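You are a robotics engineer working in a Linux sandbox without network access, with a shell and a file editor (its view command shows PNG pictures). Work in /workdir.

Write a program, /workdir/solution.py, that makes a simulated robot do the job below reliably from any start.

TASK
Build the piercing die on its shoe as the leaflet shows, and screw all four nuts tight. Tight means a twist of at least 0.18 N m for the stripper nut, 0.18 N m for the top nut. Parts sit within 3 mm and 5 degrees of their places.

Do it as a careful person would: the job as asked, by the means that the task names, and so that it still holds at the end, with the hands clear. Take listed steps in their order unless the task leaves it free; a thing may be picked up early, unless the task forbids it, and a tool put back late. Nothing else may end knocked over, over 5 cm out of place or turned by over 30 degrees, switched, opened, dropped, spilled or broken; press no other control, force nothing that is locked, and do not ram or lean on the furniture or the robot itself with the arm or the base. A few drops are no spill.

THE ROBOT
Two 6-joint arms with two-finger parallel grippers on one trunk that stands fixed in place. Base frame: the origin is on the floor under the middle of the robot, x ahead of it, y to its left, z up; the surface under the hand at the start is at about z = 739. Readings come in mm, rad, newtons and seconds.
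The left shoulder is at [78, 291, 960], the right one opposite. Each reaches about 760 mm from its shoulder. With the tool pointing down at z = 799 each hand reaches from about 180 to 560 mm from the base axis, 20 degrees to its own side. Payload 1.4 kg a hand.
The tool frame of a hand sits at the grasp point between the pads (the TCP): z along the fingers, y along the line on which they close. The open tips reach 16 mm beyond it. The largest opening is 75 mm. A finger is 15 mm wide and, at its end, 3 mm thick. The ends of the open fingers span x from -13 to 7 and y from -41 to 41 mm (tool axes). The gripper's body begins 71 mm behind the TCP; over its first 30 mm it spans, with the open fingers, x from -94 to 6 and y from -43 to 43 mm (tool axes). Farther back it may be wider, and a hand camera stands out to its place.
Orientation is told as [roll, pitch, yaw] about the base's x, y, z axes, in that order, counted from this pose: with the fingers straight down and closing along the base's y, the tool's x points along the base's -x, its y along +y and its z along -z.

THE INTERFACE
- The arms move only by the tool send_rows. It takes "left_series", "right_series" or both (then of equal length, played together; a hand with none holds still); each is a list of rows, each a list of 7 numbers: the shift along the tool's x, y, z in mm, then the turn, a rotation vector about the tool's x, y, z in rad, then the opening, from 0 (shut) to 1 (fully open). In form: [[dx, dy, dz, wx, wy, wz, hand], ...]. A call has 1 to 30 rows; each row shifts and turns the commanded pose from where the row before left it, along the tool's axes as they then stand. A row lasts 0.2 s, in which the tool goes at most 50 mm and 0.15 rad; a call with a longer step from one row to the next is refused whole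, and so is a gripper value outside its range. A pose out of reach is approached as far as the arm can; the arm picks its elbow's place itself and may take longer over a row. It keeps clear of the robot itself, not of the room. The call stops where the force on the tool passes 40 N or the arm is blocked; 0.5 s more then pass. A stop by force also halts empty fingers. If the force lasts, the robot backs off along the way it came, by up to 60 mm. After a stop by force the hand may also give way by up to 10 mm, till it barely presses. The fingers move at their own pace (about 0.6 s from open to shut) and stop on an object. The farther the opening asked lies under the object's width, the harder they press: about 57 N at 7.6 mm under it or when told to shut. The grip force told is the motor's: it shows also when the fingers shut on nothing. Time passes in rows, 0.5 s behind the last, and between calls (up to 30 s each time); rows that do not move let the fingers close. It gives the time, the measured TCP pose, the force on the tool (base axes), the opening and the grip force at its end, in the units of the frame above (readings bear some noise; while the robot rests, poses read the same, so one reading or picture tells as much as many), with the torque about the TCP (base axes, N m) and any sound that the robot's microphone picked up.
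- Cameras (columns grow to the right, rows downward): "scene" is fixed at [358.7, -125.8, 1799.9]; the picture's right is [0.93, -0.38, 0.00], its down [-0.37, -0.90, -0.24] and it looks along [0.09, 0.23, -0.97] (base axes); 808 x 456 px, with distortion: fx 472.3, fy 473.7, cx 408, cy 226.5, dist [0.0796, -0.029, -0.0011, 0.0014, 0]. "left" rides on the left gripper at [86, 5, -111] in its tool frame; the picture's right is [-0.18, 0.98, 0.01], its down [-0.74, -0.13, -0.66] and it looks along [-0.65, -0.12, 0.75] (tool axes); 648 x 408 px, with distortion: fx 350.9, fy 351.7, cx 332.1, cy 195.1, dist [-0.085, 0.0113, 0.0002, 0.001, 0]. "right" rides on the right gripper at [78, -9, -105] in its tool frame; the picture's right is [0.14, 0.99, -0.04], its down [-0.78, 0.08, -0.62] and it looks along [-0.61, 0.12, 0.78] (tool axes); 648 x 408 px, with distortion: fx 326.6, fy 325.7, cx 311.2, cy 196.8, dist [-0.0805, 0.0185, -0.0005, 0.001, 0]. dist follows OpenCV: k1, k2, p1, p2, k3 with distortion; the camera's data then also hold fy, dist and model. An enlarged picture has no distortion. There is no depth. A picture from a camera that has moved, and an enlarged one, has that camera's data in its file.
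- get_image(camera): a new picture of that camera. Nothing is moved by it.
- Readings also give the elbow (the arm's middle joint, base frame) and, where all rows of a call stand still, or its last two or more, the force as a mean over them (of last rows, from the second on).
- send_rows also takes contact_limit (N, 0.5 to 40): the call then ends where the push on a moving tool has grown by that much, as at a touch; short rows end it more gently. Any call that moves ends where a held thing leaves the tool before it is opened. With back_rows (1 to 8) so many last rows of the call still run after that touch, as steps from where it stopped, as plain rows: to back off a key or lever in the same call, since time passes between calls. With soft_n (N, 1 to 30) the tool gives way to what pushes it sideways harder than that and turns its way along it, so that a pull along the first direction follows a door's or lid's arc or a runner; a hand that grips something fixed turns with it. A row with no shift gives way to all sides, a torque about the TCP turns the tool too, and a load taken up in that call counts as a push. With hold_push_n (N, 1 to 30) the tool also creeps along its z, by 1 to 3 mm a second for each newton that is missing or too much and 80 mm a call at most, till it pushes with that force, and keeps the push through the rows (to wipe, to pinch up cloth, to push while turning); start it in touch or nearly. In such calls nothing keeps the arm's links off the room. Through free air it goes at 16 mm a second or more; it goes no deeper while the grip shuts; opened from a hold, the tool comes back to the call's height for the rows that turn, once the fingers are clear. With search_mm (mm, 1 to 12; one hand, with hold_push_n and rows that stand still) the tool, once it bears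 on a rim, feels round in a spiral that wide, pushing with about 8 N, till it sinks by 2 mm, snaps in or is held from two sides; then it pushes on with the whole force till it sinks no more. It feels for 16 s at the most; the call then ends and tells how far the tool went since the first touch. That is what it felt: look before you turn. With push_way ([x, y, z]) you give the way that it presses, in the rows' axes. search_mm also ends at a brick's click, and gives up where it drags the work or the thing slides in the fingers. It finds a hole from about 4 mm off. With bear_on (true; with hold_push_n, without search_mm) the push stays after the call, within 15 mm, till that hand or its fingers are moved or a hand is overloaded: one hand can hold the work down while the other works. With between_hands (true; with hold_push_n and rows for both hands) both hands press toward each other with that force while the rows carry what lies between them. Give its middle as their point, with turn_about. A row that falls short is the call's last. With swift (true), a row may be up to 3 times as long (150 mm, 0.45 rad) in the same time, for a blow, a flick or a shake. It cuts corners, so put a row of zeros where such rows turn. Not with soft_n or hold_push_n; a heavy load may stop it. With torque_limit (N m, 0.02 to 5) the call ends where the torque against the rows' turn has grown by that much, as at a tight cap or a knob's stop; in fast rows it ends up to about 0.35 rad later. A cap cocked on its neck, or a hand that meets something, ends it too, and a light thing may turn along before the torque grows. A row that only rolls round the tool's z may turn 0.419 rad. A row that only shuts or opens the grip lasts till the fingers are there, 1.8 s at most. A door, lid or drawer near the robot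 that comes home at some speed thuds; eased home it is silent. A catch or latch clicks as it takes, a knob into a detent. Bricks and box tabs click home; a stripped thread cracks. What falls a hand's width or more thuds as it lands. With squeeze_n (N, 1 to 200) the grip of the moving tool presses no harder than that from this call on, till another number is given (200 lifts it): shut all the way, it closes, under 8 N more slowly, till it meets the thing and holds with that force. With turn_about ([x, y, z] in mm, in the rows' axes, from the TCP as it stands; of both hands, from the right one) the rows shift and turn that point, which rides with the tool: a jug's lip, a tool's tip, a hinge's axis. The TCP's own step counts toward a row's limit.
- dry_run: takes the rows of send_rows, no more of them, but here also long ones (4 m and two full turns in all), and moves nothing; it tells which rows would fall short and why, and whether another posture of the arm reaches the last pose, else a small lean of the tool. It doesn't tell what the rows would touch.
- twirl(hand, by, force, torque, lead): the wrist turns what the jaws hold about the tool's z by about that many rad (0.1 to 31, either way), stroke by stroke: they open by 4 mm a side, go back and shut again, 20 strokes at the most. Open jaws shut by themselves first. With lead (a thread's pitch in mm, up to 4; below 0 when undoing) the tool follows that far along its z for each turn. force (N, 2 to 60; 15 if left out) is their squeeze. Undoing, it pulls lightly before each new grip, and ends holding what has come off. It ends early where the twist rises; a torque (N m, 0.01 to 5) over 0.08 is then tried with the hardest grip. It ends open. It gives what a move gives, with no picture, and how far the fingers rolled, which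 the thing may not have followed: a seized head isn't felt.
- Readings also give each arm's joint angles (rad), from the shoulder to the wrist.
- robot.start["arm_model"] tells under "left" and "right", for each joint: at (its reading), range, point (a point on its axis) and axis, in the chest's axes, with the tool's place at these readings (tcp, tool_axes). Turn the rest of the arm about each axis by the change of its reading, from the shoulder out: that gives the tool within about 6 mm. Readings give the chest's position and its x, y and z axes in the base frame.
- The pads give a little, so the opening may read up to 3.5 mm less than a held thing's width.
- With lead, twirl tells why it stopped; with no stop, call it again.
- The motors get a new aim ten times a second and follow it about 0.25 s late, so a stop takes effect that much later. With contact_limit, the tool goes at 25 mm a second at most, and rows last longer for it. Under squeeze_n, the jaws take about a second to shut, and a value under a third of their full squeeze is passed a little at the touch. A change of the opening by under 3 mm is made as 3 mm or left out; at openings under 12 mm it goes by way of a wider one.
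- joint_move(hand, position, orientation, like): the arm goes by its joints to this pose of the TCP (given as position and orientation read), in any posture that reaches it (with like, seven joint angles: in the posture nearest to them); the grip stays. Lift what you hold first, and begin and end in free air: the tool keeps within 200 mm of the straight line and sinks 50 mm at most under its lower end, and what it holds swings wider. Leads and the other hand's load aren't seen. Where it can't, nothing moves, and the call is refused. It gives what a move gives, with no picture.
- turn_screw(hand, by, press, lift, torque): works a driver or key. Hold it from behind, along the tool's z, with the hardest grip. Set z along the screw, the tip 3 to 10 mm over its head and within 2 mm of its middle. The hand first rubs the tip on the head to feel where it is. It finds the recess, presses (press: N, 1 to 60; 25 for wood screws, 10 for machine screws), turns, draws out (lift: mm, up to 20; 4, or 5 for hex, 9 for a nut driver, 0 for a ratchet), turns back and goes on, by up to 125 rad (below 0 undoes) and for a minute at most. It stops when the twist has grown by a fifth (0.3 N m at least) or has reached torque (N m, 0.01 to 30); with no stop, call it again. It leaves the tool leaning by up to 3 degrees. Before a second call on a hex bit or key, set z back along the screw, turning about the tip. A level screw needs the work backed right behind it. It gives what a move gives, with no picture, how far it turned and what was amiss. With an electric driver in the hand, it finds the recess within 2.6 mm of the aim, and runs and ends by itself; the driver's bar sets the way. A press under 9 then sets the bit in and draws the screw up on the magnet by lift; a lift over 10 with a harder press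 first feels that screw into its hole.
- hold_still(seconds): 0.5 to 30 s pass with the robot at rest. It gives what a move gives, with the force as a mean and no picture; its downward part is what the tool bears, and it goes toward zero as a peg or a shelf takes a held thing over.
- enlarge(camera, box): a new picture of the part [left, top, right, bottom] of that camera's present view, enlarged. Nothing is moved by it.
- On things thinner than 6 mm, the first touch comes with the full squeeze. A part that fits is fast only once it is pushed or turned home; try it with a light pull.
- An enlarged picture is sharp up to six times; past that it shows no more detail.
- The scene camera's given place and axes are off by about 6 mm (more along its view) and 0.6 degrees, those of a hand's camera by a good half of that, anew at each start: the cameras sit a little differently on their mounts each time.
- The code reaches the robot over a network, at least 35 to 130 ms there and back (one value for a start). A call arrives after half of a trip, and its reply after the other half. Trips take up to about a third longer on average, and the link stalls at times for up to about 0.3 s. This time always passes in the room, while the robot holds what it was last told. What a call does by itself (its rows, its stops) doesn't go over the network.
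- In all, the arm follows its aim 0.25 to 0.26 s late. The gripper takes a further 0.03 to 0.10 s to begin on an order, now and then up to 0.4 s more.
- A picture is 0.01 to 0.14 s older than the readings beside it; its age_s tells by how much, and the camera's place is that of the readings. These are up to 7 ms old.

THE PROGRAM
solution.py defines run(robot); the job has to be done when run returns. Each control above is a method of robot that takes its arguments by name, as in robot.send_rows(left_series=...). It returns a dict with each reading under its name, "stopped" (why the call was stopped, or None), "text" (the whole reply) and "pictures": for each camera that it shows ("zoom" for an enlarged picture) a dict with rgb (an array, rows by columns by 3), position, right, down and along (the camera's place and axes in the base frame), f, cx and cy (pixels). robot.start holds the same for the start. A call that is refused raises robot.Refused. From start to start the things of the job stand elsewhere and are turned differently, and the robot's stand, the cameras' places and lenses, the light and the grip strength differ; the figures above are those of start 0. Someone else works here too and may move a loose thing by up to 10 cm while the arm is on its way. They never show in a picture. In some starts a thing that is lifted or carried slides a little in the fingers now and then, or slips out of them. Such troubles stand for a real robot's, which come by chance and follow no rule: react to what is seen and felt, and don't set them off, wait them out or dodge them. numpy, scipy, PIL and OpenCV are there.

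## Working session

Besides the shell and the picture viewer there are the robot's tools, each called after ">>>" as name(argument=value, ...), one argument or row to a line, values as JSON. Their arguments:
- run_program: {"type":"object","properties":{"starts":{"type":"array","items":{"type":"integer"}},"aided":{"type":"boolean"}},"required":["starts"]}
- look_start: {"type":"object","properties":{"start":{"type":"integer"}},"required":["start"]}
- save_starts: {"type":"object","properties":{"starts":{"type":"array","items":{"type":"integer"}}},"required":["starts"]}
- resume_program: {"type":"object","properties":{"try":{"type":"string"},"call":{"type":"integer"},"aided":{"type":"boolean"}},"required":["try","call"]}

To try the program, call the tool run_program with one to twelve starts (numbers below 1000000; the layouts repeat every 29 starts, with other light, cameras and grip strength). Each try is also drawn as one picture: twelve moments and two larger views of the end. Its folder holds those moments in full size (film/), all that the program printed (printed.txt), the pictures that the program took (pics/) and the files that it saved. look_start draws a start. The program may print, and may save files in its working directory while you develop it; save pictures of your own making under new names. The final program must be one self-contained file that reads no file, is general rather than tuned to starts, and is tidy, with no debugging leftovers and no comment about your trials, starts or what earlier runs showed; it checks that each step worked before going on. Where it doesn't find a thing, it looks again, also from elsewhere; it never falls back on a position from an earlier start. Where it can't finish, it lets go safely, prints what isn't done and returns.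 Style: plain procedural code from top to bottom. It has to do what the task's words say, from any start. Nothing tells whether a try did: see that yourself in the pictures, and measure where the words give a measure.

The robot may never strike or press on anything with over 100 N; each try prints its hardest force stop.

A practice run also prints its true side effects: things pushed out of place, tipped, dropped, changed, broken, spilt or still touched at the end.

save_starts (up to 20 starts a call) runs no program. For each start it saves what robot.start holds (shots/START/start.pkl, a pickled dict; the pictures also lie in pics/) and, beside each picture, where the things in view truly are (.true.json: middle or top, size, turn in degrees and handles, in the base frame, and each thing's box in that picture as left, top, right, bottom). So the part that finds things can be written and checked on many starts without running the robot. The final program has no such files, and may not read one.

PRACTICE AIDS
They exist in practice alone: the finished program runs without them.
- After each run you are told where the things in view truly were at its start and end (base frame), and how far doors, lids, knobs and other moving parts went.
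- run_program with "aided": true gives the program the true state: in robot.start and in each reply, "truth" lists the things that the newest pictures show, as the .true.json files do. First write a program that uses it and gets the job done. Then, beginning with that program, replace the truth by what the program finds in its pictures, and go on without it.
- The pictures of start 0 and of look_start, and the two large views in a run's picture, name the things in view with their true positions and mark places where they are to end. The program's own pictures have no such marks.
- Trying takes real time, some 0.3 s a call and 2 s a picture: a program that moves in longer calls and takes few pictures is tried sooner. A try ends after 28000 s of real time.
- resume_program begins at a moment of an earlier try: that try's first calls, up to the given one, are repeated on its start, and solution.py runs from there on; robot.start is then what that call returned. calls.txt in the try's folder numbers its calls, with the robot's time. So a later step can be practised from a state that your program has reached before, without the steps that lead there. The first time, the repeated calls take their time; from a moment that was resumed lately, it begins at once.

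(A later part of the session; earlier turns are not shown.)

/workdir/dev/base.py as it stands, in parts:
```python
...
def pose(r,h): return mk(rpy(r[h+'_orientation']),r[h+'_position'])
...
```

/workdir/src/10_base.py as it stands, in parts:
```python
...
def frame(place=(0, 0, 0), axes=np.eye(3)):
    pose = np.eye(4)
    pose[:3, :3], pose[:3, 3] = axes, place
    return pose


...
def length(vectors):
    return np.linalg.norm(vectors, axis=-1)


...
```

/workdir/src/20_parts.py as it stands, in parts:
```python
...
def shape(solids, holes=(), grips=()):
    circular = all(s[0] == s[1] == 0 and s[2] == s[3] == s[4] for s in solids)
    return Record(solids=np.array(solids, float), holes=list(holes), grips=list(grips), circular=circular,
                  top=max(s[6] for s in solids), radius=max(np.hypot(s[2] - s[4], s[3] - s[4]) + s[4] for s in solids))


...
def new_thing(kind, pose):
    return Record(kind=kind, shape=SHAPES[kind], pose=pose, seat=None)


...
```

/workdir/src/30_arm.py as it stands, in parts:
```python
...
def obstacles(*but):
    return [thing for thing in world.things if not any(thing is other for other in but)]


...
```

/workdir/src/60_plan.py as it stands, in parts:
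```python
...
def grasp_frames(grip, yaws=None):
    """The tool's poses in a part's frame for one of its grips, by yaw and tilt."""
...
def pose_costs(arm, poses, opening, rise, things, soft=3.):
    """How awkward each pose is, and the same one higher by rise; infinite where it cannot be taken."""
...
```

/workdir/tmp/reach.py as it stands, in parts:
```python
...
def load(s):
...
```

```bash
cd /workdir && cat src/60_plan.py src/70_handle.py dev/hooks.py dev/ed.py dev/sh.py tmp/exp.py tmp/reach.py
```

```text
# ---------------------------------------------------------- choosing grasps

TILTS = np.radians(np.arange(-10, 46, 5))
YAWS = np.radians(np.arange(0, 360, 10))


def grasp_frames(grip, yaws=None):
    """The tool's poses in a part's frame for one of its grips, by yaw and tilt."""
    x, y, height, _, closing = grip
    if yaws is None:
        yaws = YAWS if closing is None else [closing, closing + np.pi]
    tilted = np.array([frame(axes=tool_axes(0, tilt)) @ frame(-TIP - [6 * np.sin(tilt), 0, 0]) for tilt in TILTS])
    return np.array([upright(np.array([x, y, height]) * world.scale, yaw) for yaw in yaws])[:, None] @ tilted


def pose_costs(arm, poses, opening, rise, things, soft=3.):
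    """How awkward each pose is, and the same one higher by rise; infinite where it cannot be taken."""
    margin = np.minimum(joint_margin(arm, poses), joint_margin(arm, frame(rise * UP) @ poses))
    room, far_room = np.zeros(margin.shape), np.zeros(margin.shape)
    usable = margin > .02
    if usable.any():
        balls = hand_points(arm, opening)
        room[usable] = clearance(poses[usable], balls[balls[:, 3] == 0], things, bench=False)
        far_room[usable] = clearance(poses[usable], balls[balls[:, 3] > 0], things)
    costs = 6 * np.exp(-margin / .08) + 8 * np.exp(-room / soft) + 6 * np.exp(-far_room / 6)
    return np.where((room > .5) & (far_room > 0), costs, np.inf)


def best_grasp(thing, goal, rise_out, rise_in, hands=HANDS):
    """The hand and grasp with which a thing is best taken from where it is to its goal, or None."""
    best = None
    others = obstacles(thing)
    for grip in thing.shape.grips:
        frames = grasp_frames(grip)
        count, width = len(frames), grip[3] * world.scale
        for hand in hands:
            arm = arms[hand]
            wide = min(FULL_OPENING, width + 18)
            taking = pose_costs(arm, thing.pose @ frames, wide, rise_out, world.things)
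            giving = pose_costs(arm, goal @ frames, width + 6, rise_in, others, 2.)
            total = taking[:, None] + giving[None] + 6 * (TILTS - .1) ** 2
            if not thing.shape.circular:
                total[np.subtract.outer(np.arange(count), np.arange(count)) % (count // 2) > 0] = np.inf
            take, give, tilt = np.unravel_index(total.argmin(), total.shape)
            if total.min() < (best.cost if best else np.inf):
                best = Record(cost=total.min(), arm=arm, frame=frames[take, tilt], width=width, opening=wide, tilt=TILTS[tilt],
                              height=grip[2] * world.scale, goal=goal @ frames[give, tilt] @ inverse(frames[take, tilt]))
    return best


# --------------------------------------------------------- handling parts

def steer(arm, goal, tolerance=1.5, tries=3, step=15.):
    """Brings the tool itself, not only its aim, to a goal nearby."""
    for _ in range(tries):
        miss = difference(arm.pose, goal)
        if length(miss[:3]) < tolerance and length(miss[3:]) < .01 * tolerance:
            break
        glide(arm, stepped(arm.aim, miss), step)


def measure(arm, thing, spread, reach=8.):
    """Looks for a thing near its expected pose and fits its edges."""
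    view = look(arm, box_corners(thing, reach + 2))
    start = search_picture(view, thing, reach, grain=.5 if thing.shape.radius < 30 else .8)
    return fit_thing([view], thing, spread, start=start)


def level(pose):
    return upright(pose[:3, 3], yaw_of(pose))


def locate(arm, thing, reach=8.):
    """Measures a thing that stands on the bench or on the die; tells whether it was seen."""
    found = measure(arm, thing, [reach, reach, 3, 1e-4, 1e-4, 1e-4 if thing.shape.circular else .1], reach)
    if found.share > .35:
        thing.pose = level(found.pose)
    return found.share > .35


def pick(thing, grasp, rise):
    arm = grasp.arm
    over = thing.shape.top * world.scale - grasp.height
    arm.grip = grasp.opening
    travel(arm, within_reach(arm, shifted(thing.pose @ grasp.frame, (over + 30) * UP)))
    locate(arm, thing, 22)
    for height in (over + 5, 0):
        steer(arm, shifted(thing.pose @ grasp.frame, height * UP), 2)
        locate(arm, thing, 5)
    steer(arm, thing.pose @ grasp.frame, 1.2)
    hold = inverse(arm.pose) @ thing.pose
    set_grip(arm, 0)
    arm.held, arm.hold = thing, between_pads(thing, hold, grasp)
    glide(arm, shifted(arm.aim, rise * UP), 8)
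    check_hold(arm, True)


def between_pads(thing, hold, grasp):
    """A part's pose in the tool's frame once the pads have closed on it and lined it up."""
    point = carry(grasp.frame, TIP)
    normal = hold[:3, :3] @ grasp.frame[:3, 1]
    hold = turned(hold, np.cross(normal, [0, 1, 0]), carry(hold, point))
    return shifted(hold, [0, -carry(hold, point)[1], 0])


def check_hold(arm, fresh=False):
    """Looks at the held part and takes note where it has moved in the fingers."""
    thing = arm.held
    found = measure(arm, thing, [.7, .7, .7, .01, .01, 1e-4 if thing.shape.circular else .01], 4)
    eye = (arm.pose @ arm.mount)[:3, 3]
    ends = carry(inverse(thing.pose), box_corners(thing))
    before, after = (carry(pose, ends) - eye for pose in (thing.pose, found.pose))
    if fresh or length(np.cross(after, unit(before))).max() > .7:
        arm.hold, thing.pose = inverse(arm.pose) @ found.pose, found.pose
    return found


def fitted(kind=None):
    return [thing for thing in world.things if thing.seat is not None and kind in (None, thing.kind)]


def sight_die(arm, base, reach=7.):
    """Measures the part that the next one goes on, and with it all that is built so far."""
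    base.pose = level(base.pose)
    found = measure(arm, base, [reach, reach, 3, .006, .006, .004 * reach], reach)
    seen = found.share > .4 and found.count > 30
    shoe = (found.pose if seen else base.pose) @ inverse(base.seat)
    for thing in fitted():
        thing.pose = shoe @ thing.seat
    return seen


def lower(arm, distance, step=4.):
    glide(arm, shifted(arm.aim, -distance * UP), step, rest=2)


def enter(arm, base, entry, sink, push=10.):
    """Sets the held part on its place again and again, corrected by sight each time, till it sinks in."""
    thing = arm.held
    travel(arm, shifted(level(base.pose) @ entry @ inverse(arm.hold), 20 * UP))
    side = np.cross(UP, unit((arm.pose[:3, 3] - SHOULDERS[arm.hand]) * [1, 1, 0]))
    line, depth = shifted(arm.aim, (carry(base.pose, entry[:3, 3])[2] - thing.pose[2, 3]) * UP), -7.
    for attempt in range(25):
        top = max(10., 12 - depth)
        lifted = shifted(arm.aim, (line[2, 3] + top - 2 - arm.aim[2, 3]) * UP)
        play(arm, paced([arm.aim, lifted, shifted(line, top * UP + 3 * side), shifted(line, (top - 5) * UP), shifted(line, -depth * UP)], 5, .1), 2)
        sight_die(arm, base)
        check_hold(arm)
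        miss = difference(thing.pose, base.pose @ entry)
        log('  peck', attempt, depth, deg(-miss).round(1), arm.force.round(0))
        if not attempt:
            weight, depth = arm.force[2], push / 2 + 1
            line = shifted(line, (miss[2] + 7) * UP)
        elif miss[2] > sink and length(miss[:2]) < 1.5:
            return True
        else:
            sight = thing.pose[:3, 3] - (arm.pose @ arm.mount)[:3, 3]
            miss[:3] -= np.clip(miss[2] - .3, -1, 1) * sight / sight[2]
            depth += np.clip((push + weight - arm.force[2]) / 3, -2, 2)
        gain = 1 if attempt < 2 or length(miss[:2]) > 3 else .6
        turn = gain * miss[3:] * [.5, .5, 0 if thing.shape.circular else 1]
        line = shifted(turned(line, turn, carry(line, arm.hold[:3, 3])), gain * miss[:3] * [1, 1, 0])
    return False


def push_home(arm, base, seat, push):
    """Slides the held part down to its seat; gives the height that it still lacks."""
    thing = arm.held
    for force in sorted({min(push, limit) for limit in (8, 16, 24, 31)}):
        for _ in range(12):
            if arm.force[2] > force:
                break
            lack = difference(base.pose @ seat, thing.pose)[2]
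            lower(arm, np.clip(max(lack + 2, (force + 2 - arm.force[2]) / 1.8), 2, 3 + (32 - arm.force[2]) / 3))
        if force > 20:
            ease(arm, 15)
        sight_die(arm, base)
        check_hold(arm)
        lack = difference(base.pose @ seat, thing.pose)[2]
        log('  home', force, deg(difference(base.pose @ seat, thing.pose)).round(1), arm.force.round(0))
        if lack < 1:
            break
    return lack


def ease(arm, force):
    """Takes back the push on the work till it is at most that."""
    for _ in range(4):
        if arm.force[2] > force:
            lower(arm, -max(2, (arm.force[2] - force + 2) / 1.5))


def let_go(arm, width, rise):
    """Eases the push, opens the fingers a little and draws them up."""
    ease(arm, 5)
    arm.held = None
    set_grip(arm, width + 7)
    glide(arm, within_reach(arm, shifted(arm.aim, rise * UP)))
# development hooks: logging, truth, pictures
import glob,pickle,time,os,sys,traceback
for _f in sorted(glob.glob(SRC+'/*.py')): exec(compile(open(_f).read(),_f,'exec'))
np.set_printoptions(precision=2,suppress=True,linewidth=200)
from PIL import Image
D=Record(calls=0,log=None,truth={},clock=0,npic=0,save=True,t0=time.time(),lastreply=None,verbose=False)
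def log(*a):
    if D.log is None: D.log=open('log.txt','w')
    print('[%d %.0f]'%(D.calls,D.clock),*[round(float(x),2) if isinstance(x,(float,np.floating)) else x for x in a],file=D.log,flush=True)
def deg(d): return np.r_[d[:3],np.degrees(d[3:])]
STD=('stopped','text','clock','chest position','chest axes','pictures','truth','arm_model')
class Wrap:
    def __init__(s,r): s.r=r;s.start=r.start;s.Refused=r.Refused
    def __getattr__(s,n):
        def f(**k):
            D.calls+=1
            r=getattr(s.r,n)(**k)
            D.clock=r.get('clock',D.clock)
            if 'truth' in r: D.truth=r['truth']
            ex={a:b for a,b in r.items() if a not in STD and not a.startswith(('left_','right_')) and 'joints allow' not in a}
            if 'left_position' in r: D.lastreply=r
            if r.get('stopped') or (ex and n not in('enlarge','get_image')): log('  !',n,r.get('stopped'),ex)
            return r
        return f
def draw(view,edges):
    im=(255*(view.rgb/255.)**.7).astype(np.uint8)
    for p in edges:
        q=np.round(p).astype(int)
        if 0<=q[0]<im.shape[1]-1 and 0<=q[1]<im.shape[0]-1: im[q[1]:q[1]+2,q[0]:q[0]+2]=(255,0,255)
    return im
def sheet(ims,name,cols=3):
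    ims=[cv2.resize(i,ims[0].shape[1::-1]) for i in ims]
    while len(ims)%cols: ims.append(ims[0]*0)
    Image.fromarray(np.vstack([np.hstack(ims[i:i+cols]) for i in range(0,len(ims),cols)])).save(name)
def snap(view,edges,label):
    D.npic+=1
    if D.save:
        os.makedirs('dbg',exist_ok=True)
        im=draw(view,edges);cv2.putText(im,'%d %s'%(D.npic,label),(4,14),0,.5,(255,255,0),1)
        cv2.imwrite('dbg/%04d.jpg'%D.npic,im[...,::-1],[1,88])
    return D.npic
_fit_thing=fit_thing
def fit_thing(views,thing,spread,*a,**k):
    f=_fit_thing(views,thing,spread,*a,**k)
    if getattr(D,'quiet',0): return f
    ids=[]
    for v in views:
        p,w=visible_edges(v,thing,f.pose,obstacles(thing),2.)
        ids.append(snap(v,edge_pixels(v,f.pose,p,w)[0] if len(p) else [],'%s %.2f'%(thing.kind,f.share)))
    log('   fit',ids,thing.kind,'share',f.share,f.count,'d',deg(difference(thing.pose,f.pose)))
    return f
_sight_fingers=sight_fingers
def sight_fingers(arm,views):
    f=_sight_fingers(arm,views)
    ids=[snap(v,edge_pixels(v,f.pose,*finger_edges(v.opening))[0],'fingers') for v in views]
    for v in views: v.levels={}
    if D.verbose: pickle.dump(views,open('fingers_%s.pkl'%arm.hand,'wb'))
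    log('fingers',arm.hand,ids,f.share,f.pose[:3,3],np.sqrt(np.diag(f.covariance))[:3]);return f
def checkpoint(name):
    w={k:v for k,v in vars(world).items() if k!='robot'}
    pickle.dump((w,arms),open('state_%s.pkl'%name,'wb'));log('CHECKPOINT',name,'call',D.calls)
def restore(robot,path):
    w,a=pickle.load(open(path,'rb'));vars(world).update(w,robot=robot);arms.update(a);cv2.setNumThreads(1)
def truth_pose(t): return upright(t['centre'][:2]+[t['foot_top_z'][0]],np.radians(t['yaw']))
def truth_things(tr):
    L=[new_thing(t['name'].replace('die shoe','shoe'),truth_pose(t)) for t in tr]
    for k in('guide pillar','headed punch'):
        a,b=[t.pose[:3,3] for t in L if t.kind==k]
        L.append(new_thing('rack',upright(np.r_[(a+b)[:2]/2,L[0].pose[2,3]],np.arctan2(*(a-b)[1::-1]))))
    return L
def guarded(f):
    def run(robot):
        try: f(Wrap(robot))
        except Exception: log(traceback.format_exc());print('EXC',traceback.format_exc().splitlines()[-1])
        log('end cpu',time.process_time(),'wall',time.time()-D.t0)
    return run

_travel=travel
def travel(arm,goal,*a,**k):
    _travel(arm,goal,*a,**k);log('   travel miss',deg(difference(goal,arm.pose)).round(1))
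_steer=steer
def steer(arm,goal,*a,**k):
    n=D.calls;_steer(arm,goal,*a,**k);log('   steer',D.calls-n,deg(difference(goal,arm.pose)).round(1))
def sub(path,old,new,cnt=1):
    path='/workdir/'+path
    s=open(path).read();assert old in s,(path,old);open(path,'w').write(s.replace(old,new,cnt))
def func(path,name,new):
    """replace top-level def name by new text (or append)"""
    import re
    path='/workdir/'+path;s=open(path).read()
    m=re.search(r'^def %s\(.*?(?=^\S|\Z)'%name,s[:],re.S|re.M)
    if m:
        i=m.start();j=re.search(r'^[^\s)]',s[i+1+s[i:].index('\n'):],re.M);j=len(s) if j is None else i+1+s[i:].index('\n')+j.start()
        s=s[:i]+(new.strip('\n')+('\n\n\n' if j<len(s) else '\n') if new else '')+s[j:]
    else: s=s.rstrip('\n')+'\n\n\n'+new.strip('\n')+'\n'
    open(path,'w').write(s)
import sys,cv2,numpy as np
# usage: sh.py cols run id id run id ...
cols=int(sys.argv[1]);ims=[]
for a in sys.argv[2:]:
    if 'start' in a: run=a;continue
    for i in (range(int(a.split('-')[0]),int(a.split('-')[1])+1) if '-' in a else [int(a)]):
        im=cv2.imread(f'/workdir/runs/{run}/dbg/{i:04d}.jpg');W,H=(648,408) if cols<4 else (486,306)
        s=min(W/im.shape[1],H/im.shape[0]);im=cv2.resize(im,None,fx=s,fy=s,interpolation=cv2.INTER_AREA)[:H,:W]
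        ims.append(np.pad(im,((0,H-im.shape[0]),(0,W-im.shape[1]),(0,0))))
while len(ims)%cols: ims.append(ims[0]*0)
cv2.imwrite('/workdir/tmp/a.png',np.vstack([np.hstack(ims[i:i+cols]) for i in range(0,len(ims),cols)]))
def of(kind): return [t for t in world.things if t.kind==kind and t.seat is None]
def tru(kind): return [(t['centre'],t['foot_top_z'],t.get('tilt'),t['yaw']) for t in D.truth if t['name']==kind]
def verify(arm,thing,ref):
    sight_die(arm,ref)
    f=measure(arm,thing,[3,3,5,.02,.02,.02],8);thing.pose=f.pose;thing.seat=inverse(world.shoe.pose)@f.pose
    log('RESULT',thing.kind,(inverse(ref.pose)@thing.pose)[:3,3]/world.scale,np.degrees(lean_of(inverse(ref.pose)@thing.pose)),tru(thing.kind),tru('die shoe'))
def bring(thing,st,x,sink=2.5,push=10):
    k=world.scale;ref=fitted(st.base)[0];rise=32 if st.kind in('guide pillar','headed punch') else 15
    g=best_grasp(thing,level(ref.pose@frame(np.array([x,0,st.home])*k)),rise+5,(st.entry-st.home)*k+14);arm=g.arm
    log('GRASP',thing.kind,arm.hand,g.cost,np.degrees(g.tilt),g.width)
    park(arms['left' if arm.hand=='right' else 'right'])
    seat=level(inverse(level(ref.pose))@g.goal)
    pick(thing,g,rise);log('opening',arm.opening,'force',arm.force,'hold err',deg(difference(inverse(g.frame),arm.hold)))
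    ok=enter(arm,ref,seat@frame((st.entry-st.home)*k*UP),sink,push)
    return arm,g,seat,ref
def whole(thing,st,x):
    arm,g,seat,ref=bring(thing,st,x,push=min(st.push,12))
    push_home(arm,ref,seat,st.push)
    let_go(arm,g.width,thing.shape.top-g.height+30);thing.seat=ref.seat@seat;verify(arm,thing,ref)
    checkpoint(thing.kind.replace(' ','_')+str(x))
def add(kind,x,y,G): world.things.append(new_thing(kind,G@upright([x,y,731])))
def resume(robot,path):
    restore(robot,'/workdir/runs/'+path);take_readings(robot.start)
    for t in world.things: t.shape=SHAPES[t.kind]
SRC='/workdir/src'
exec(open('/workdir/dev/hooks.py').read())
import json
def load(s):
    st=pickle.load(open('/workdir/shots/%d/start.pkl'%s,'rb'));start_up(Record(start=st))
    T=[]
    for f in glob.glob('/workdir/shots/%d/**/*.true.json'%s,recursive=True):
        j=json.load(open(f));j=j['things'] if isinstance(j,dict) else j
        for t in j:
            if not any(u['name']==t['name'] and u['centre']==t['centre'] for u in T): T.append(t)
    T.sort(key=lambda t:t['name']!='die shoe')
    L=[new_thing(t['name'].replace('die shoe','shoe'),truth_pose(t)) for t in T if t['name'].replace('die shoe','shoe') in SHAPES]
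    for k in('guide pillar','headed punch'):
        P=[t.pose[:3,3] for t in L if t.kind==k]
        if len(P)==2: a,b=P;L.append(new_thing('rack',upright(np.r_[(a+b)[:2]/2,L[0].pose[2,3]],np.arctan2(*(a-b)[1::-1]))))
    world.things=L;world.shoe=L[0];world.table=L[0].pose[2,3];world.scale=max(T[0]['size'])/172;L[0].seat=frame()
    return st,T
if __name__=='__main__':
  for s in range(20):
    load(s);k=world.scale;out=[];t0=time.time()
    r=lambda p:[int(length((p[:3,3]-SHOULDERS[h])[:2])) for h in HANDS]
    for st in STEPS:
        for x in st.places:
            base=world.shoe.pose@frame([0,0,0 if st.base=='shoe' else 72*k]);goal=base@frame(np.array([x,0,st.home])*k)
            c=[t for t in world.things if t.kind==st.kind and t.seat is None]
            if not c: t=new_thing(st.kind,goal);t.seat=1;world.things.append(t);continue
            G=[best_grasp(t,goal,35 if st.kind in('guide pillar','headed punch') else 15,(st.entry-st.home)*k+12) for t in c]
            i=int(np.argmin([g.cost if g else 1e9 for g in G]));g=G[i];t=c[i]
            if not g or g.cost>7: out.append('%s %s>%s %s'%(st.kind.split()[0][:3]+st.kind.split()[1][:3],r(t.pose),r(goal),'NONE' if not g else '%s%d c%.0f'%(g.arm.hand[0],round(np.degrees(g.tilt)),g.cost)))
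            t.pose=goal;t.seat=1
    print(s,len(world.things),'k%.2f'%k,r(world.shoe.pose),'; '.join(out).replace(', ',','),'%.0fs'%(time.time()-t0))
```

```bash
cd /workdir && cat solution.py; ls runs shots pics | head -120
```

```text
SRC='/workdir/src'
exec(open('/workdir/dev/hooks.py').read());exec(open('/workdir/tmp/exp.py').read())
@guarded
def run(robot):
    resume(robot,'022_start4/state_nuton.pkl');D.calls=364
    arm=arms['left'];nut=arm.held;shoe=world.shoe;k=world.scale
    for t in fitted('die button')[1:]: t.seat=frame(np.array([-12,0,14])*k)
    axis=lambda:carry(shoe.pose,np.array([36,0,48])*k)
    def info(tag):
        log(tag,round(np.degrees(yaw_of(arm.pose))),'nut',(inverse(shoe.pose)@nut.pose)[:3,3]/k,'F',arm.force,'T',arm.torque,[(t['foot_top_z'],t['yaw'],t.get('tilt')) for t in D.truth if t['name']=='stripper nut' and t['centre'][2]>760],[(t['centre'],t['yaw']) for t in D.truth if t['name']=='die shoe'])
    base=arm.aim;yaws=np.arange(-3,3,.1)+wrapped(bearing(arm,axis())-yaw_of(base)-np.pi)
    m=joint_margin(arm,np.array([turned(base,y*UP,axis()) for y in yaws]));ok=yaws[m>.05];log('range',ok.min(),ok.max(),len(ok))
    mid=(ok.min()+ok.max())/2+yaw_of(base)+np.pi;a0,a1=mid+1.8,mid-1.8
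    nut.seat=frame(np.array([36,0,47])*k);ease(arm,5);arm.held=None;set_grip(arm,35);sight_die(arm,shoe)
    z=47.
    def at(y): return upright(carry(shoe.pose,np.array([36,0,z])*k),y)@frame([0,0,5+16],tool_axes(0,0))
    def arc(a,b,step,**kw):
        n=2+int(abs(b-a)/step);w=np.minimum(1,.5*np.minimum(np.arange(n)+1,n-np.arange(n)))
        return play(arm,[at(y) for y in a+(b-a)*np.cumsum(w)/w.sum()],0,swift=True,**kw)
    y=mid+wrapped(yaw_of(arm.aim)+np.pi-mid)
    for i in range(14):
        t=[time.time()];arc(y,a0,.42);t.append(time.time());info(' back');log(deg(difference(arm.aim,arm.pose)))
        arm.grip=(0,19.5,21)[i%3] if i<6 else 19.;play(arm,[],1);t.append(time.time())
        z=max(41,z-.57);r=arc(a0,a1,.42);y=a1;t.append(time.time());log('turned',arm.torque,arm.force,arm.opening,r['left_finger_force'],deg(difference(arm.aim,arm.pose)))
        T=arm.torque[2]
        if T>.2: checkpoint('tight');break
        arm.grip=35;play(arm,[],1);t.append(time.time())
        sight_die(arm,shoe);t.append(time.time());info('open');log('wall',np.diff(t))
    for g in (19,17,0):
        arm.grip=35;play(arm,[],1);arc(a1,a1+1,.42);sight_die(arm,shoe);info('before');arm.grip=g;play(arm,[],1)
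        r=arc(a1+1,a1+.6,.1);sight_die(arm,shoe);info('more %d %.0f'%(g,r['left_finger_force']))
    r=arc(a1+.6,a1+.75,.05);sight_die(arm,shoe);info('undo')
    r=arc(a1+.75,a1+.9,.05);sight_die(arm,shoe);info('undo')
pics:

runs:
002_start0
003_start10
003_start4
004_start4
005_start4
006_start12
006_start13
006_start4
006_start9
008_start11
008_start4
008_start7
009_start11
009_start4
009_start7
010_start13
010_start4
010_start7
010_start9
011_start4
011_start7
012_start4
013_start4
014_start4
015_start4
016_start4
017_start4
018_start4
019_start4
019_start7
020_start4
020_start7
021_start4
022_start4
023_start4
024_start4
025_start4
026_start4
027_start4
028_start4
029_start4

shots:
0
1
10
1000
11
12
13
14
15
16
17
18
19
2
29
3
30
38
4
5
58
6
7
8
9
```

View /workdir/start0/pics/000_scene.png

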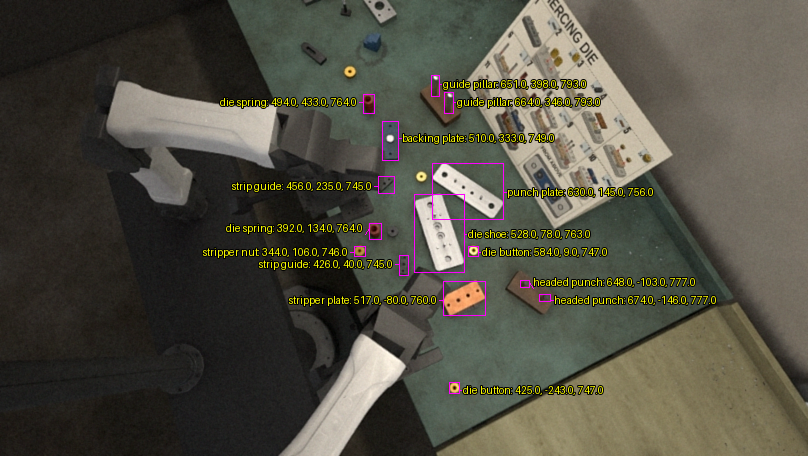

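View /workdir/runs/022_start4/film.png

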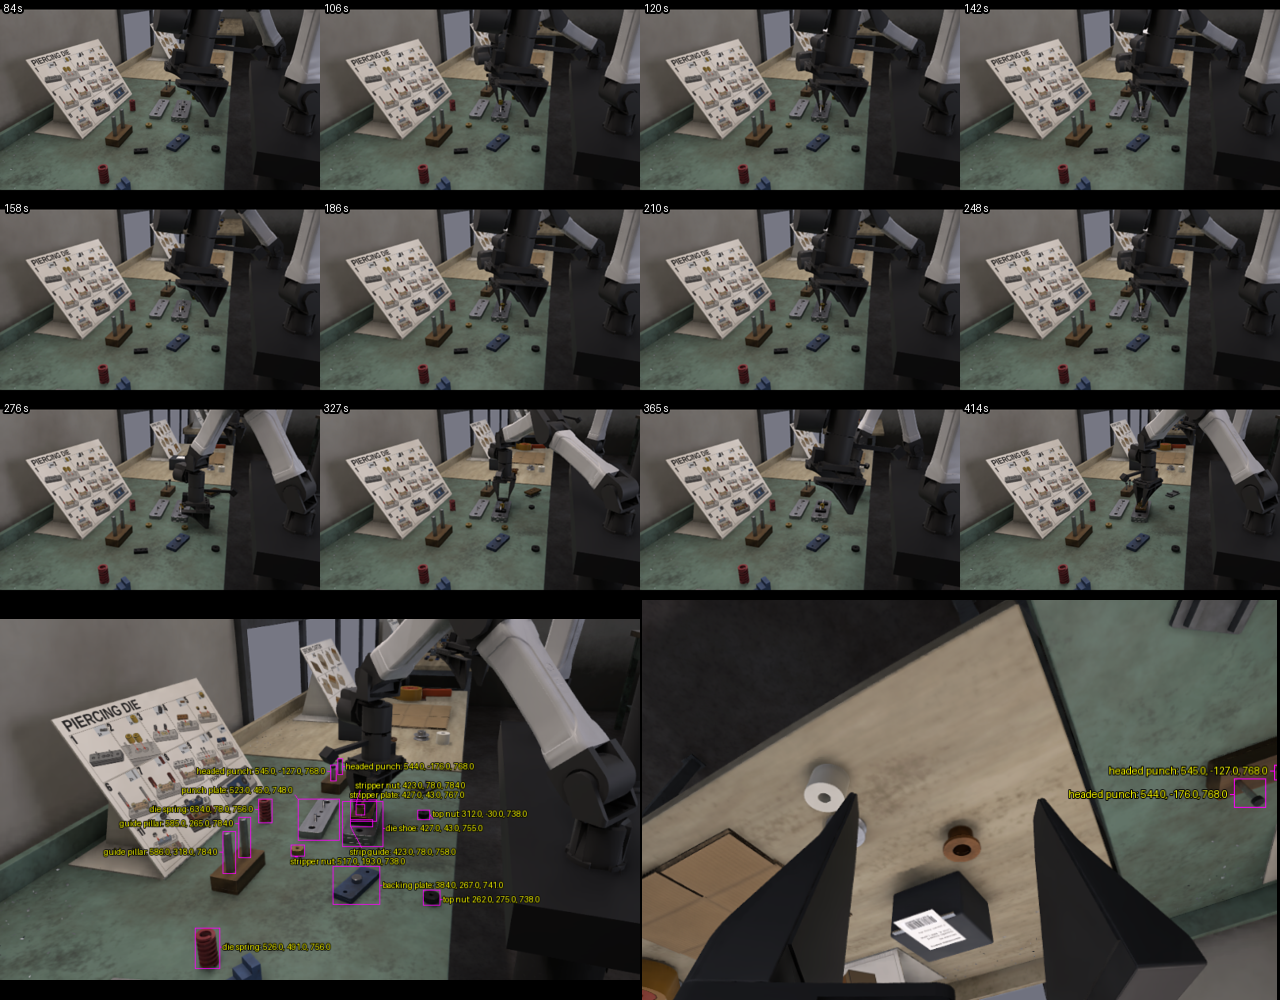

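```bash
cd /workdir && cat > tmp/reach2.py <<'E'
exec(open('/workdir/tmp/reach.py').read().split("if __name__")[0])
TILTS=np.radians(np.arange(-20,56,5))
SHAPES['headed punch'].grips=[(0,0,51.5,12.8,None)]
def rng(ok):
    t=np.degrees(TILTS[ok]);return '-' if not len(t) else '%d..%d'%(round(t.min()),round(t.max()))
for s in range(20):
    load(s);k=world.scale;out=[];t0=time.time();nuts=[]
    r=lambda p:min(int(length((p[:3,3]-SHOULDERS[h])[:2])) for h in HANDS)
    for st in STEPS:
        for x in st.places:
            base=world.shoe.pose@frame([0,0,0 if st.base=='shoe' else 72*k]);goal=base@frame(np.array([x,0,st.home])*k)
            c=[t for t in world.things if t.kind==st.kind and t.seat is None]
            t=c[0] if c else new_thing(st.kind,goal)
            if not c: world.things.append(t)
            tk=np.zeros(len(TILTS),bool);gv=tk.copy();best=(0,)
            for grip in t.shape.grips:
                F=grasp_frames(grip);w=grip[3]*k
                for arm in arms.values():
                    tk|=np.isfinite(pose_costs(arm,t.pose@F,min(75,w+16),35 if st.kind in('guide pillar','headed punch') else 15,world.things)).any(0)
                    g=np.isfinite(pose_costs(arm,goal@F,w+(8 if 'nut' in st.kind else 6),(st.entry-st.home)*k+12,obstacles(t)))
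                    gv|=g.any(0)
                    if 'nut' in st.kind:
                        for j in range(len(TILTS)):
                            run=max(len(a) for a in ''.join('01'[int(v)] for v in np.r_[g[:,j],g[:,j]]).split('0'))
                            best=max(best,(run*10,-abs(round(np.degrees(TILTS[j]))),arm.hand[0]))
            if 'nut' in st.kind: nuts.append(best)
            if (c and tk.sum()<3) or gv.sum()<3 or (c and not (tk&gv).any()): out.append('%s t%d[%s] g%d[%s]'%(st.kind.split()[0][:3]+st.kind.split()[1][:3],r(t.pose),rng(tk),r(goal),rng(gv)))
            t.pose=goal;t.seat=1
    print(s,r(world.shoe.pose),str(nuts).replace("'",'').replace(' ',''),'; '.join(out))
E
python3 tmp/reach2.py
```

```text
0 517 [(160,-25,l),(240,-10,l),(160,-45,l),(170,-15,l)] diebut t599[30..50] g513[-5..55]; heapun t620[35..55] g522[-]; heapun t633[40..55] g513[-]
1 498 [(240,-10,r),(230,-5,l),(170,-30,r),(230,-10,l)] punpla t626[45..45] g498[-20..55]; heapun t519[-20..55] g503[-]; heapun t506[-20..55] g493[-]
2 495 [(240,-5,r),(230,-10,r),(240,-5,r),(170,-30,r)] punpla t620[-] g495[-20..55]; heapun t415[-20..55] g490[-]; heapun t424[-20..55] g501[-]
3 503 [(240,-5,l),(170,-15,l),(240,-10,l),(150,-25,r)] diebut t623[35..50] g497[-5..55]; punpla t608[40..40] g503[-20..55]; heapun t561[-20..55] g497[-]; heapun t562[25..55] g508[-]
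4 448 [(250,-5,l),(240,0,l),(250,-5,l),(240,-5,r)] heapun t514[-20..55] g440[-]; heapun t499[-20..55] g456[-]
5 470 [(240,-5,l),(240,0,l),(230,-10,l),(240,0,l)] punpla t588[-] g470[0..55]; heapun t597[30..55] g477[-]; heapun t590[30..55] g463[-]
6 480 [(240,-5,r),(240,0,l),(240,-5,r),(240,0,l)] heapun t535[-20..55] g486[-]; heapun t526[-20..55] g473[-]
7 420 [(260,-15,l),(240,0,l),(250,-5,l),(240,0,l)] heapun t519[-20..55] g410[-]; heapun t518[-20..55] g431[-]
8 483 [(230,-10,r),(240,0,l),(190,-10,l),(240,-5,l)] punpla t567[-] g483[-20..55]; heapun t491[-20..55] g488[-]; heapun t502[-20..55] g478[-]
9 446 [(250,0,l),(250,-5,r),(230,-5,l),(240,0,r)] diebut t655[40..45] g456[-5..55]; punpla t577[40..45] g446[-5..55]; heapun t465[-20..55] g456[-]; heapun t471[-20..55] g437[-]
10 470 [(250,-5,r),(230,-5,r),(240,0,r),(230,-10,r)] heapun t502[-20..55] g464[-]; heapun t485[-20..55] g475[-]
11 407 [(250,-5,r),(260,-20,l),(250,-5,r),(250,0,r)] heapun t467[-20..55] g418[-]; heapun t470[-20..55] g396[-]
12 432 [(250,0,r),(250,-5,r),(250,0,r),(240,0,r)] punpla t646[-] g432[-20..55]; heapun t579[-20..55] g426[-]; heapun t590[30..55] g437[-]
13 471 [(240,0,r),(240,-5,r),(240,-5,r),(240,-5,r)] heapun t499[-20..55] g469[-]; heapun t489[-20..55] g473[-]
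14 511 [(240,-5,r),(160,-25,r),(230,-10,r),(160,-50,r)] punpla t614[-] g511[-20..55]; heapun t564[-20..55] g503[-]; heapun t546[-20..55] g519[-]
15 460 [(240,-5,l),(250,0,l),(240,-10,l),(250,0,l)] diebut t324[-20..45] g469[-5..0]; diebut t259[-20..45] g452[-5..0]; punpla t594[-] g460[-20..55]; heapun t617[35..55] g469[-]; heapun t596[30..55] g452[-]
16 479 [(240,-10,l),(240,0,l),(180,-10,l),(240,-5,l)] punpla t603[-] g479[-20..55]; heapun t414[-20..55] g485[-]; heapun t420[-20..55] g473[-]
17 584 [(140,-45,l),(150,-50,r),(140,-55,l),(140,-55,r)] diebut t341[-20..50] g586[55..55]; diebut t500[-20..50] g577[55..55]; punpla t630[-] g584[45..55]; heapun t559[-20..55] g586[-]; heapun t552[-20..55] g577[-]
18 486 [(240,0,r),(240,-5,l),(240,-5,r),(240,-5,l)] punpla t576[35..40] g486[5..55]; heapun t417[-20..55] g478[-]; heapun t421[-20..55] g493[-]
19 254 [(270,-15,l),(280,-20,l),(270,-15,l),(270,-10,l)] heapun t510[-20..55] g265[-]; heapun t494[-20..55] g243[-]
```

```bash
cd /workdir && for r in 023 024 025 026 027 028 029; do echo == $r; grep -v "   fit" runs/${r}_start4/log.txt | cut -c1-230 | head -12; done; grep -l twirl runs/*/calls.txt
```

```text
== 023
[1 2] long [-0.5 -4.1  0.4 -0.1  0.  -0.1] [-8.7 -9.2  5.5  6.6  6.8 -1.6]
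[2 3]   wake [-1.3 -0.6 -0.1 -0.  -0.   0.2] [-0.4 -5.4  6.7 -4.4  0.3  3.4]
[3 4]   wake [-0.1 -0.7  0.1  0.  -0.1  0.1] [-1.8 -2.8  2.   2.6  2.7  3.4]
[4 5]   wake [ 1.  -1.1 -0.3  0.   0.   0. ] [-3.8  2.1 -2.9  3.6  0.9  3.8]
[5 6]   wake [-0.6 -0.8 -0.3 -0.   0.1  0.1] [-1.8 -1.4  2.1 -1.8  3.7  3.7]
[6 8] long [-0.2  0.1 -1.   0.1  0.1  0.6] [-1.   0.  -1.6 -7.2 -6.2 19.3]
[7 10]   wake [ 1.3 -0.8  0.5 -0.2 -0.1  0.3] [ -1.2  11.  -24.1  15.1  -4.    7.4]
[8 10]   wake [-1.4 -2.1 -2.2 -0.3  0.3  0.3] [-1.1 -4.4 17.4 -1.5 -1.   7.1]
[9 12]   wake [ 1.3 -0.1  0.8  0.1 -0.4  0.2] [-0.6 -1.2 -1.7  1.5 -3.   4.7]
[10 13]   wake [ 1.4 -0.5  1.  -0.3 -0.   0.3] [ -1.3  18.1 -39.9  29.2  -4.8   6.7]
[11 15] long [ 0.7 -1.4 -0.2  0.   0.1 -0.4] [ -3.9   6.2  -3.6   8.9  -7.6 -11.4]
[12 16]   wake [-0.1 -1.7 -0.8 -0.1  0.1 -0.2] [-4.2  0.2  1.8  3.3  1.6  0.1]
== 024
[69 92]    travel miss [-4.6 -5.8  2.9 -0.5 -0.4 -0.5]
[72 96] slow +1 read-aim [ 0.5 -3.5  4. ] true-read [ 0.2 -1.2  0.2] [ 9.  2. -1.] tau [ 0.14  0.03  0.43  0.42  0.09 -0.  ]
[74 100] slow -1 read-aim [ 0.3 -3.2  4.3] true-read [0.1 0.9 0.2] [6. 2. 3.] tau [ 0.42  0.61  0.99  0.67  0.15 -0.04]
[76 103] slow +1 read-aim [-0.6 -4.3  2.6] true-read [-0.1 -1.6 -0.2] [ 7.  2. -1.] tau [ 0.27  0.22  0.64  0.52  0.1  -0.01]
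[78 107] slow -1 read-aim [-0.5 -2.1  2.7] true-read [-0.   1.  -0.3] [7. 2. 3.] tau [-0.14  0.28  0.84  0.7  -0.02 -0.04]
[80 109] mid +1 read-aim [-1.  -3.3  2.1] true-read [-0.  -1.3 -0.4] [ 8.  3. -1.] tau [-0.03 -0.02 -0.1  -0.11  0.04  0.03]
[82 112] mid -1 read-aim [-3.3 -2.7  1.7] true-read [-0.1  0.9 -0.8] [5. 3. 2.] tau [ 0.08 -0.13 -0.22 -0.15  0.04 -0.02]
[84 114] mid +1 read-aim [-0.9 -2.7  2.8] true-read [-0.  -1.4 -0.3] [ 8.  2. -1.] tau [0.22 0.45 0.86 0.62 0.1  0.02]
[86 117] mid -1 read-aim [-2.8 -4.4  1.4] true-read [-0.2  0.5 -0.6] [5. 4. 2.] tau [ 0.36 -0.48 -0.97 -0.72  0.11 -0.05]
[88 119] fast +1 read-aim [-1.4 -2.8  2.1] true-read [ 0.  -1.1 -0.8] [ 8.  3. -0.] tau [-0.15  0.67  0.67  0.29 -0.07  0.04]
[90 121] fast -1 read-aim [-2.3 -3.1  1.4] true-read [-0.   0.9 -0.6] [6. 4. 3.] tau [ 0.51 -0.08 -0.33 -0.3   0.14 -0.03]
[92 123] fast +1 read-aim [-0.9 -5.4  2.4] true-read [-0.1 -1.4 -0.5] [ 8.  2. -1.] tau [ 0.1  -0.48 -0.46 -0.18  0.04  0.02]
== 025
[364 0] range -3.0 2.9 39
[364 0] start nut [36.1 -0.8 47.4] F [ 2.2 -2.3  9. ] T [-0.04  0.39  0.  ] [] []
[367 417] back nut [35.12 -0.28 46.25] F [-1.   0.7  3.8] T [-0.06  0.15 -0.39] [] [([427.0, 43.0, 755.0], 96.0)]
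[368 417] Traceback (most recent call last):
  File "<string>", line 73, in run
  File "solution.py", line 17, in run
    arc(base,a0,a1);sight_die(arm,shoe);check_hold(arm);info('first')
    ~~~^^^^^^^^^^^^
  File "solution.py", line 15, in arc
    c=axis();return play(arm,[turned(P,y*UP,c) for y in np.linspace(a,b,2+int(abs(b-a)/step))[1:]],1,**kw)
                    ~~~~^^^^^^^^^^^^^^^^^^^^^^^^^^^^^^^^^^^^^^^^^^^^^^^^^^^^^^^^^^^^^^^^^^^^^^^^^^^^^^^^^^
  File "/workdir/src/30_arm.py", line 99, in play
== 026
[364 0] range -0.57 3.43 41
[364 0] start 68 nut [36.   -0.79 47.4 ] F [ 1.5 -2.1  8. ] T [-0.02  0.39  0.  ] [] []
[367 419] back -150 nut [36.96 -1.09 45.34] F [ 4.4 -1.1  4.9] T [ 0.2  -0.01 -0.55] [([777.0, 791.0], 142.0, 0)] [([427.0, 43.0, 755.0], 96.0)]
[368 419] Traceback (most recent call last):
  File "<string>", line 73, in run
  File "solution.py", line 17, in run
    arc(base,a0,a1);sight_die(arm,shoe);check_hold(arm);info('first')
    ~~~^^^^^^^^^^^^
  File "solution.py", line 15, in arc
    c=axis();return play(arm,[turned(P,y*UP,c) for y in np.linspace(a,b,2+int(abs(b-a)/step))[1:]],1,**kw)
                    ~~~~^^^^^^^^^^^^^^^^^^^^^^^^^^^^^^^^^^^^^^^^^^^^^^^^^^^^^^^^^^^^^^^^^^^^^^^^^^^^^^^^^^
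  File "/workdir/src/30_arm.py", line 99, in play
== 027
[364 0] range -0.57 3.43 41
[364 0] start 68 nut [36.   -0.79 47.4 ] F [ 1.5 -2.1  8. ] T [-0.02  0.39  0.  ] [] []
[367 419] back -150 nut [36.96 -1.09 45.34] F [ 4.4 -1.1  4.9] T [ 0.2  -0.01 -0.55] [([777.0, 791.0], 142.0, 0)] [([427.0, 43.0, 755.0], 96.0)]
[368 419] Traceback (most recent call last):
  File "<string>", line 73, in run
  File "solution.py", line 17, in run
    arc(arm.aim,0,a1-a0);sight_die(arm,shoe);check_hold(arm);info('first')
    ~~~^^^^^^^^^^^^^^^^^
  File "solution.py", line 15, in arc
    c=axis();return play(arm,[turned(P,y*UP,c) for y in np.linspace(a,b,2+int(abs(b-a)/step))[1:]],1,**kw)
                    ~~~~^^^^^^^^^^^^^^^^^^^^^^^^^^^^^^^^^^^^^^^^^^^^^^^^^^^^^^^^^^^^^^^^^^^^^^^^^^^^^^^^^^
  File "/workdir/src/30_arm.py", line 99, in play
== 028
[364 0] range -0.57 3.43 41
[364 0] start 68 nut [36.   -0.79 47.4 ] F [ 1.5 -2.1  8. ] T [-0.02  0.39  0.  ] [] []
[367 419] back -150 nut [36.96 -1.09 45.34] F [ 4.4 -1.1  4.9] T [ 0.2  -0.01 -0.55] [([777.0, 791.0], 142.0, 0)] [([427.0, 43.0, 755.0], 96.0)]
[370 424] first 87 nut [34.72 -0.18 45.77] F [ 1.1 -0.4  1.8] T [-0.06  0.06  0.04] [([777.0, 791.0], 20.0, 0)] [([427.0, 43.0, 755.0], 96.0)]
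[374 428] open -148 nut [36.12  0.57 46.73] F [ 3.4 -1.4 -0.3] T [0.05 0.03 0.  ] [([777.0, 791.0], 21.0, 0)] [([427.0, 43.0, 755.0], 96.0)]
[377 431]    steer 3 [ 1.4 -0.8 -0.6 -0.4 -0.2  0.4]
[378 433]  grip -146 nut [36.12  0.57 46.73] F [ 1.89 -0.99  0.06] T [ 0.03  0.03 -0.05] [([777.0, 791.0], 21.0, 0)] [([427.0, 43.0, 755.0], 96.0)]
[380 437]  turned 88 nut [36.12  0.57 46.73] F [ 1.9 -1.2  0.2] T [-0.11 -0.39  0.05] [([776.0, 790.0], -104.0, 0)] [([427.0, 43.0, 755.0], 96.0)]
[384 441] open -147 nut [36.27  0.58 45.95] F [ 2.9 -1.9 -0.5] T [ 0.01  0.04 -0.06] [([776.0, 790.0], -104.0, 0)] [([427.0, 43.0, 755.0], 96.0)]
[384 441]    steer 0 [-0.  -0.2 -0.9 -0.5  0.2 -0.5]
[385 442]  grip -147 nut [36.27  0.58 45.95] F [-0.23 -0.05 -0.29] T [-0.1  -0.07 -0.02] [([776.0, 790.0], -104.0, 0)] [([427.0, 43.0, 755.0], 96.0)]
[387 447]  turned 88 nut [36.27  0.58 45.95] F [-0.4 -1.1  1.3] T [-0.18 -0.4   0.05] [([776.0, 790.0], 131.0, 0)] [([427.0, 43.0, 755.0], 96.0)]
== 029
[364 0] range -0.57 3.43 41
[368 420]  back -109 nut [36.  0. 47.] F [ 3.2 -0.9 -1.5] T [0.02 0.06 0.01] [([777.0, 791.0], 142.0, 0)] [([427.0, 43.0, 755.0], 96.0)]
[368 420] [-3.47 -1.61  0.81 -0.33  0.3  -2.67]
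[370 424] turned [0.02 0.02 0.  ] [ 0.6 -1.   1.7] 22.5 58.2 [-6.21  4.87 -0.14  1.16  1.55  0.92]
[372 425] open 47 nut [36.  0. 47.] F [ 1.24 -0.93 -0.37] T [0.01 0.03 0.03] [([770.0, 790.0], -64.0, 12)] [([427.0, 43.0, 755.0], 96.0)]
[372 425] wall [10.    6.97 24.36  6.35  1.04]
[373 427]  back -109 nut [36.  0. 47.] F [ 2.9 -1.8 -0.9] T [-0.03  0.03  0.01] [([750.0, 783.0], -7.0, 97)] [([427.0, 43.0, 755.0], 96.0)]
[373 427] [-3.6  -0.66  0.05 -0.3   0.42 -2.79]
[375 431] turned [-0.01  0.02 -0.01] [ 2.5 -2.  -0.8] 19.5 0.0 [-2.67  2.98 -0.16  0.14  0.35  2.35]
[377 432] open 47 nut [36. -0. 47.] F [ 1.67 -0.93 -1.29] T [ 0.   -0.03  0.03] [] [([427.0, 43.0, 755.0], 96.0)]
[377 432] wall [27.77  1.54  1.74  0.62  0.54]
[378 434]  back -109 nut [36. -0. 47.] F [ 3.6 -1.3 -1.5] T [-0.02  0.04 -0.04] [] [([427.0, 43.0, 755.0], 96.0)]
```

```bash
cd /workdir && cat > tmp/reach3.py <<'E'
exec(open('/workdir/tmp/reach.py').read().split("if __name")[0])
TILTS=np.radians(np.arange(-20,61,5))
def rng(ok):
    t=np.degrees(TILTS[ok.any(0)]);return '-' if not len(t) else '%d..%d(%d)'%(round(t.min()),round(t.max()),ok.sum())
for s in range(20):
    load(s);k=world.scale;out=[]
    p=[t for t in world.things if t.kind=='punch plate'][0]
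    for st in STEPS[:7]:
        if st.kind in('die button','stripper nut','guide pillar','punch plate'):
            ok=0
            for x in(36,-36):
                F=grasp_frames((x,0,20,5.9,None))
                for arm in arms.values(): ok=ok|np.isfinite(pose_costs(arm,p.pose@F,22,15,world.things))
            out.append(rng(ok.astype(bool)))
        for x in st.places:
            goal=world.shoe.pose@frame(np.array([x,0,st.home])*k)
            c=[t for t in world.things if t.kind==st.kind and t.seat is None]
            t=c[0] if c else new_thing(st.kind,goal)
            if not c: world.things.append(t)
            t.pose=goal;t.seat=1
    print(s,out)
E
python3 tmp/reach3.py
```

```text
0 ['-20..50(82)', '-20..50(81)', '-20..50(80)', '-20..50(71)']
1 ['30..50(51)', '30..50(48)', '30..50(46)', '30..50(36)']
2 ['35..55(31)', '35..55(32)', '35..55(32)', '35..55(33)']
3 ['25..55(84)', '25..55(82)', '25..55(82)', '25..55(68)']
4 ['-20..55(267)', '-20..55(269)', '-20..55(269)', '-20..55(264)']
5 ['-20..50(60)', '-20..50(62)', '-20..50(62)', '-20..50(53)']
6 ['-20..50(160)', '-20..50(158)', '-20..50(158)', '-20..50(158)']
7 ['-20..50(279)', '-20..50(283)', '-20..50(283)', '-20..50(250)']
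8 ['-20..50(79)', '-20..50(78)', '-20..50(78)', '-20..50(76)']
9 ['-20..55(91)', '-20..55(88)', '-20..55(89)', '-20..55(94)']
10 ['-20..50(99)', '-20..50(103)', '-20..50(103)', '-20..50(88)']
11 ['-20..50(346)', '-20..50(343)', '-20..50(341)', '-20..50(342)']
12 ['40..55(33)', '40..55(35)', '40..55(35)', '40..55(35)']
13 ['-20..55(116)', '-20..55(116)', '-20..55(114)', '-20..55(106)']
14 ['30..55(65)', '30..55(67)', '30..55(67)', '30..55(58)']
15 ['-20..50(49)', '-20..50(45)', '-20..50(45)', '-20..50(55)']
16 ['30..55(35)', '30..55(36)', '30..55(34)', '30..55(35)']
17 ['30..50(36)', '30..50(36)', '30..50(36)', '30..50(34)']
18 ['-20..50(88)', '-20..55(90)', '-20..55(90)', '-20..55(77)']
19 ['-20..50(333)', '-20..50(338)', '-20..50(338)', '-20..50(335)']
```

```bash
cd /workdir && python3 -c "
import pickle,numpy as np,cv2
ims=[]
for s,h in [(0,'left'),(1,'right'),(2,'left'),(3,'right'),(5,'left'),(6,'right'),(8,'left'),(9,'right'),(12,'left'),(14,'right'),(15,'left'),(17,'right')]:
    ims.append(pickle.load(open('shots/%d/start.pkl'%s,'rb'))['pictures'][h]['rgb'])
cv2.imwrite('tmp/a.png',np.vstack([np.hstack(ims[i:i+3]) for i in range(0,12,3)])[...,::-1])
"
```

```text
(no output)
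```

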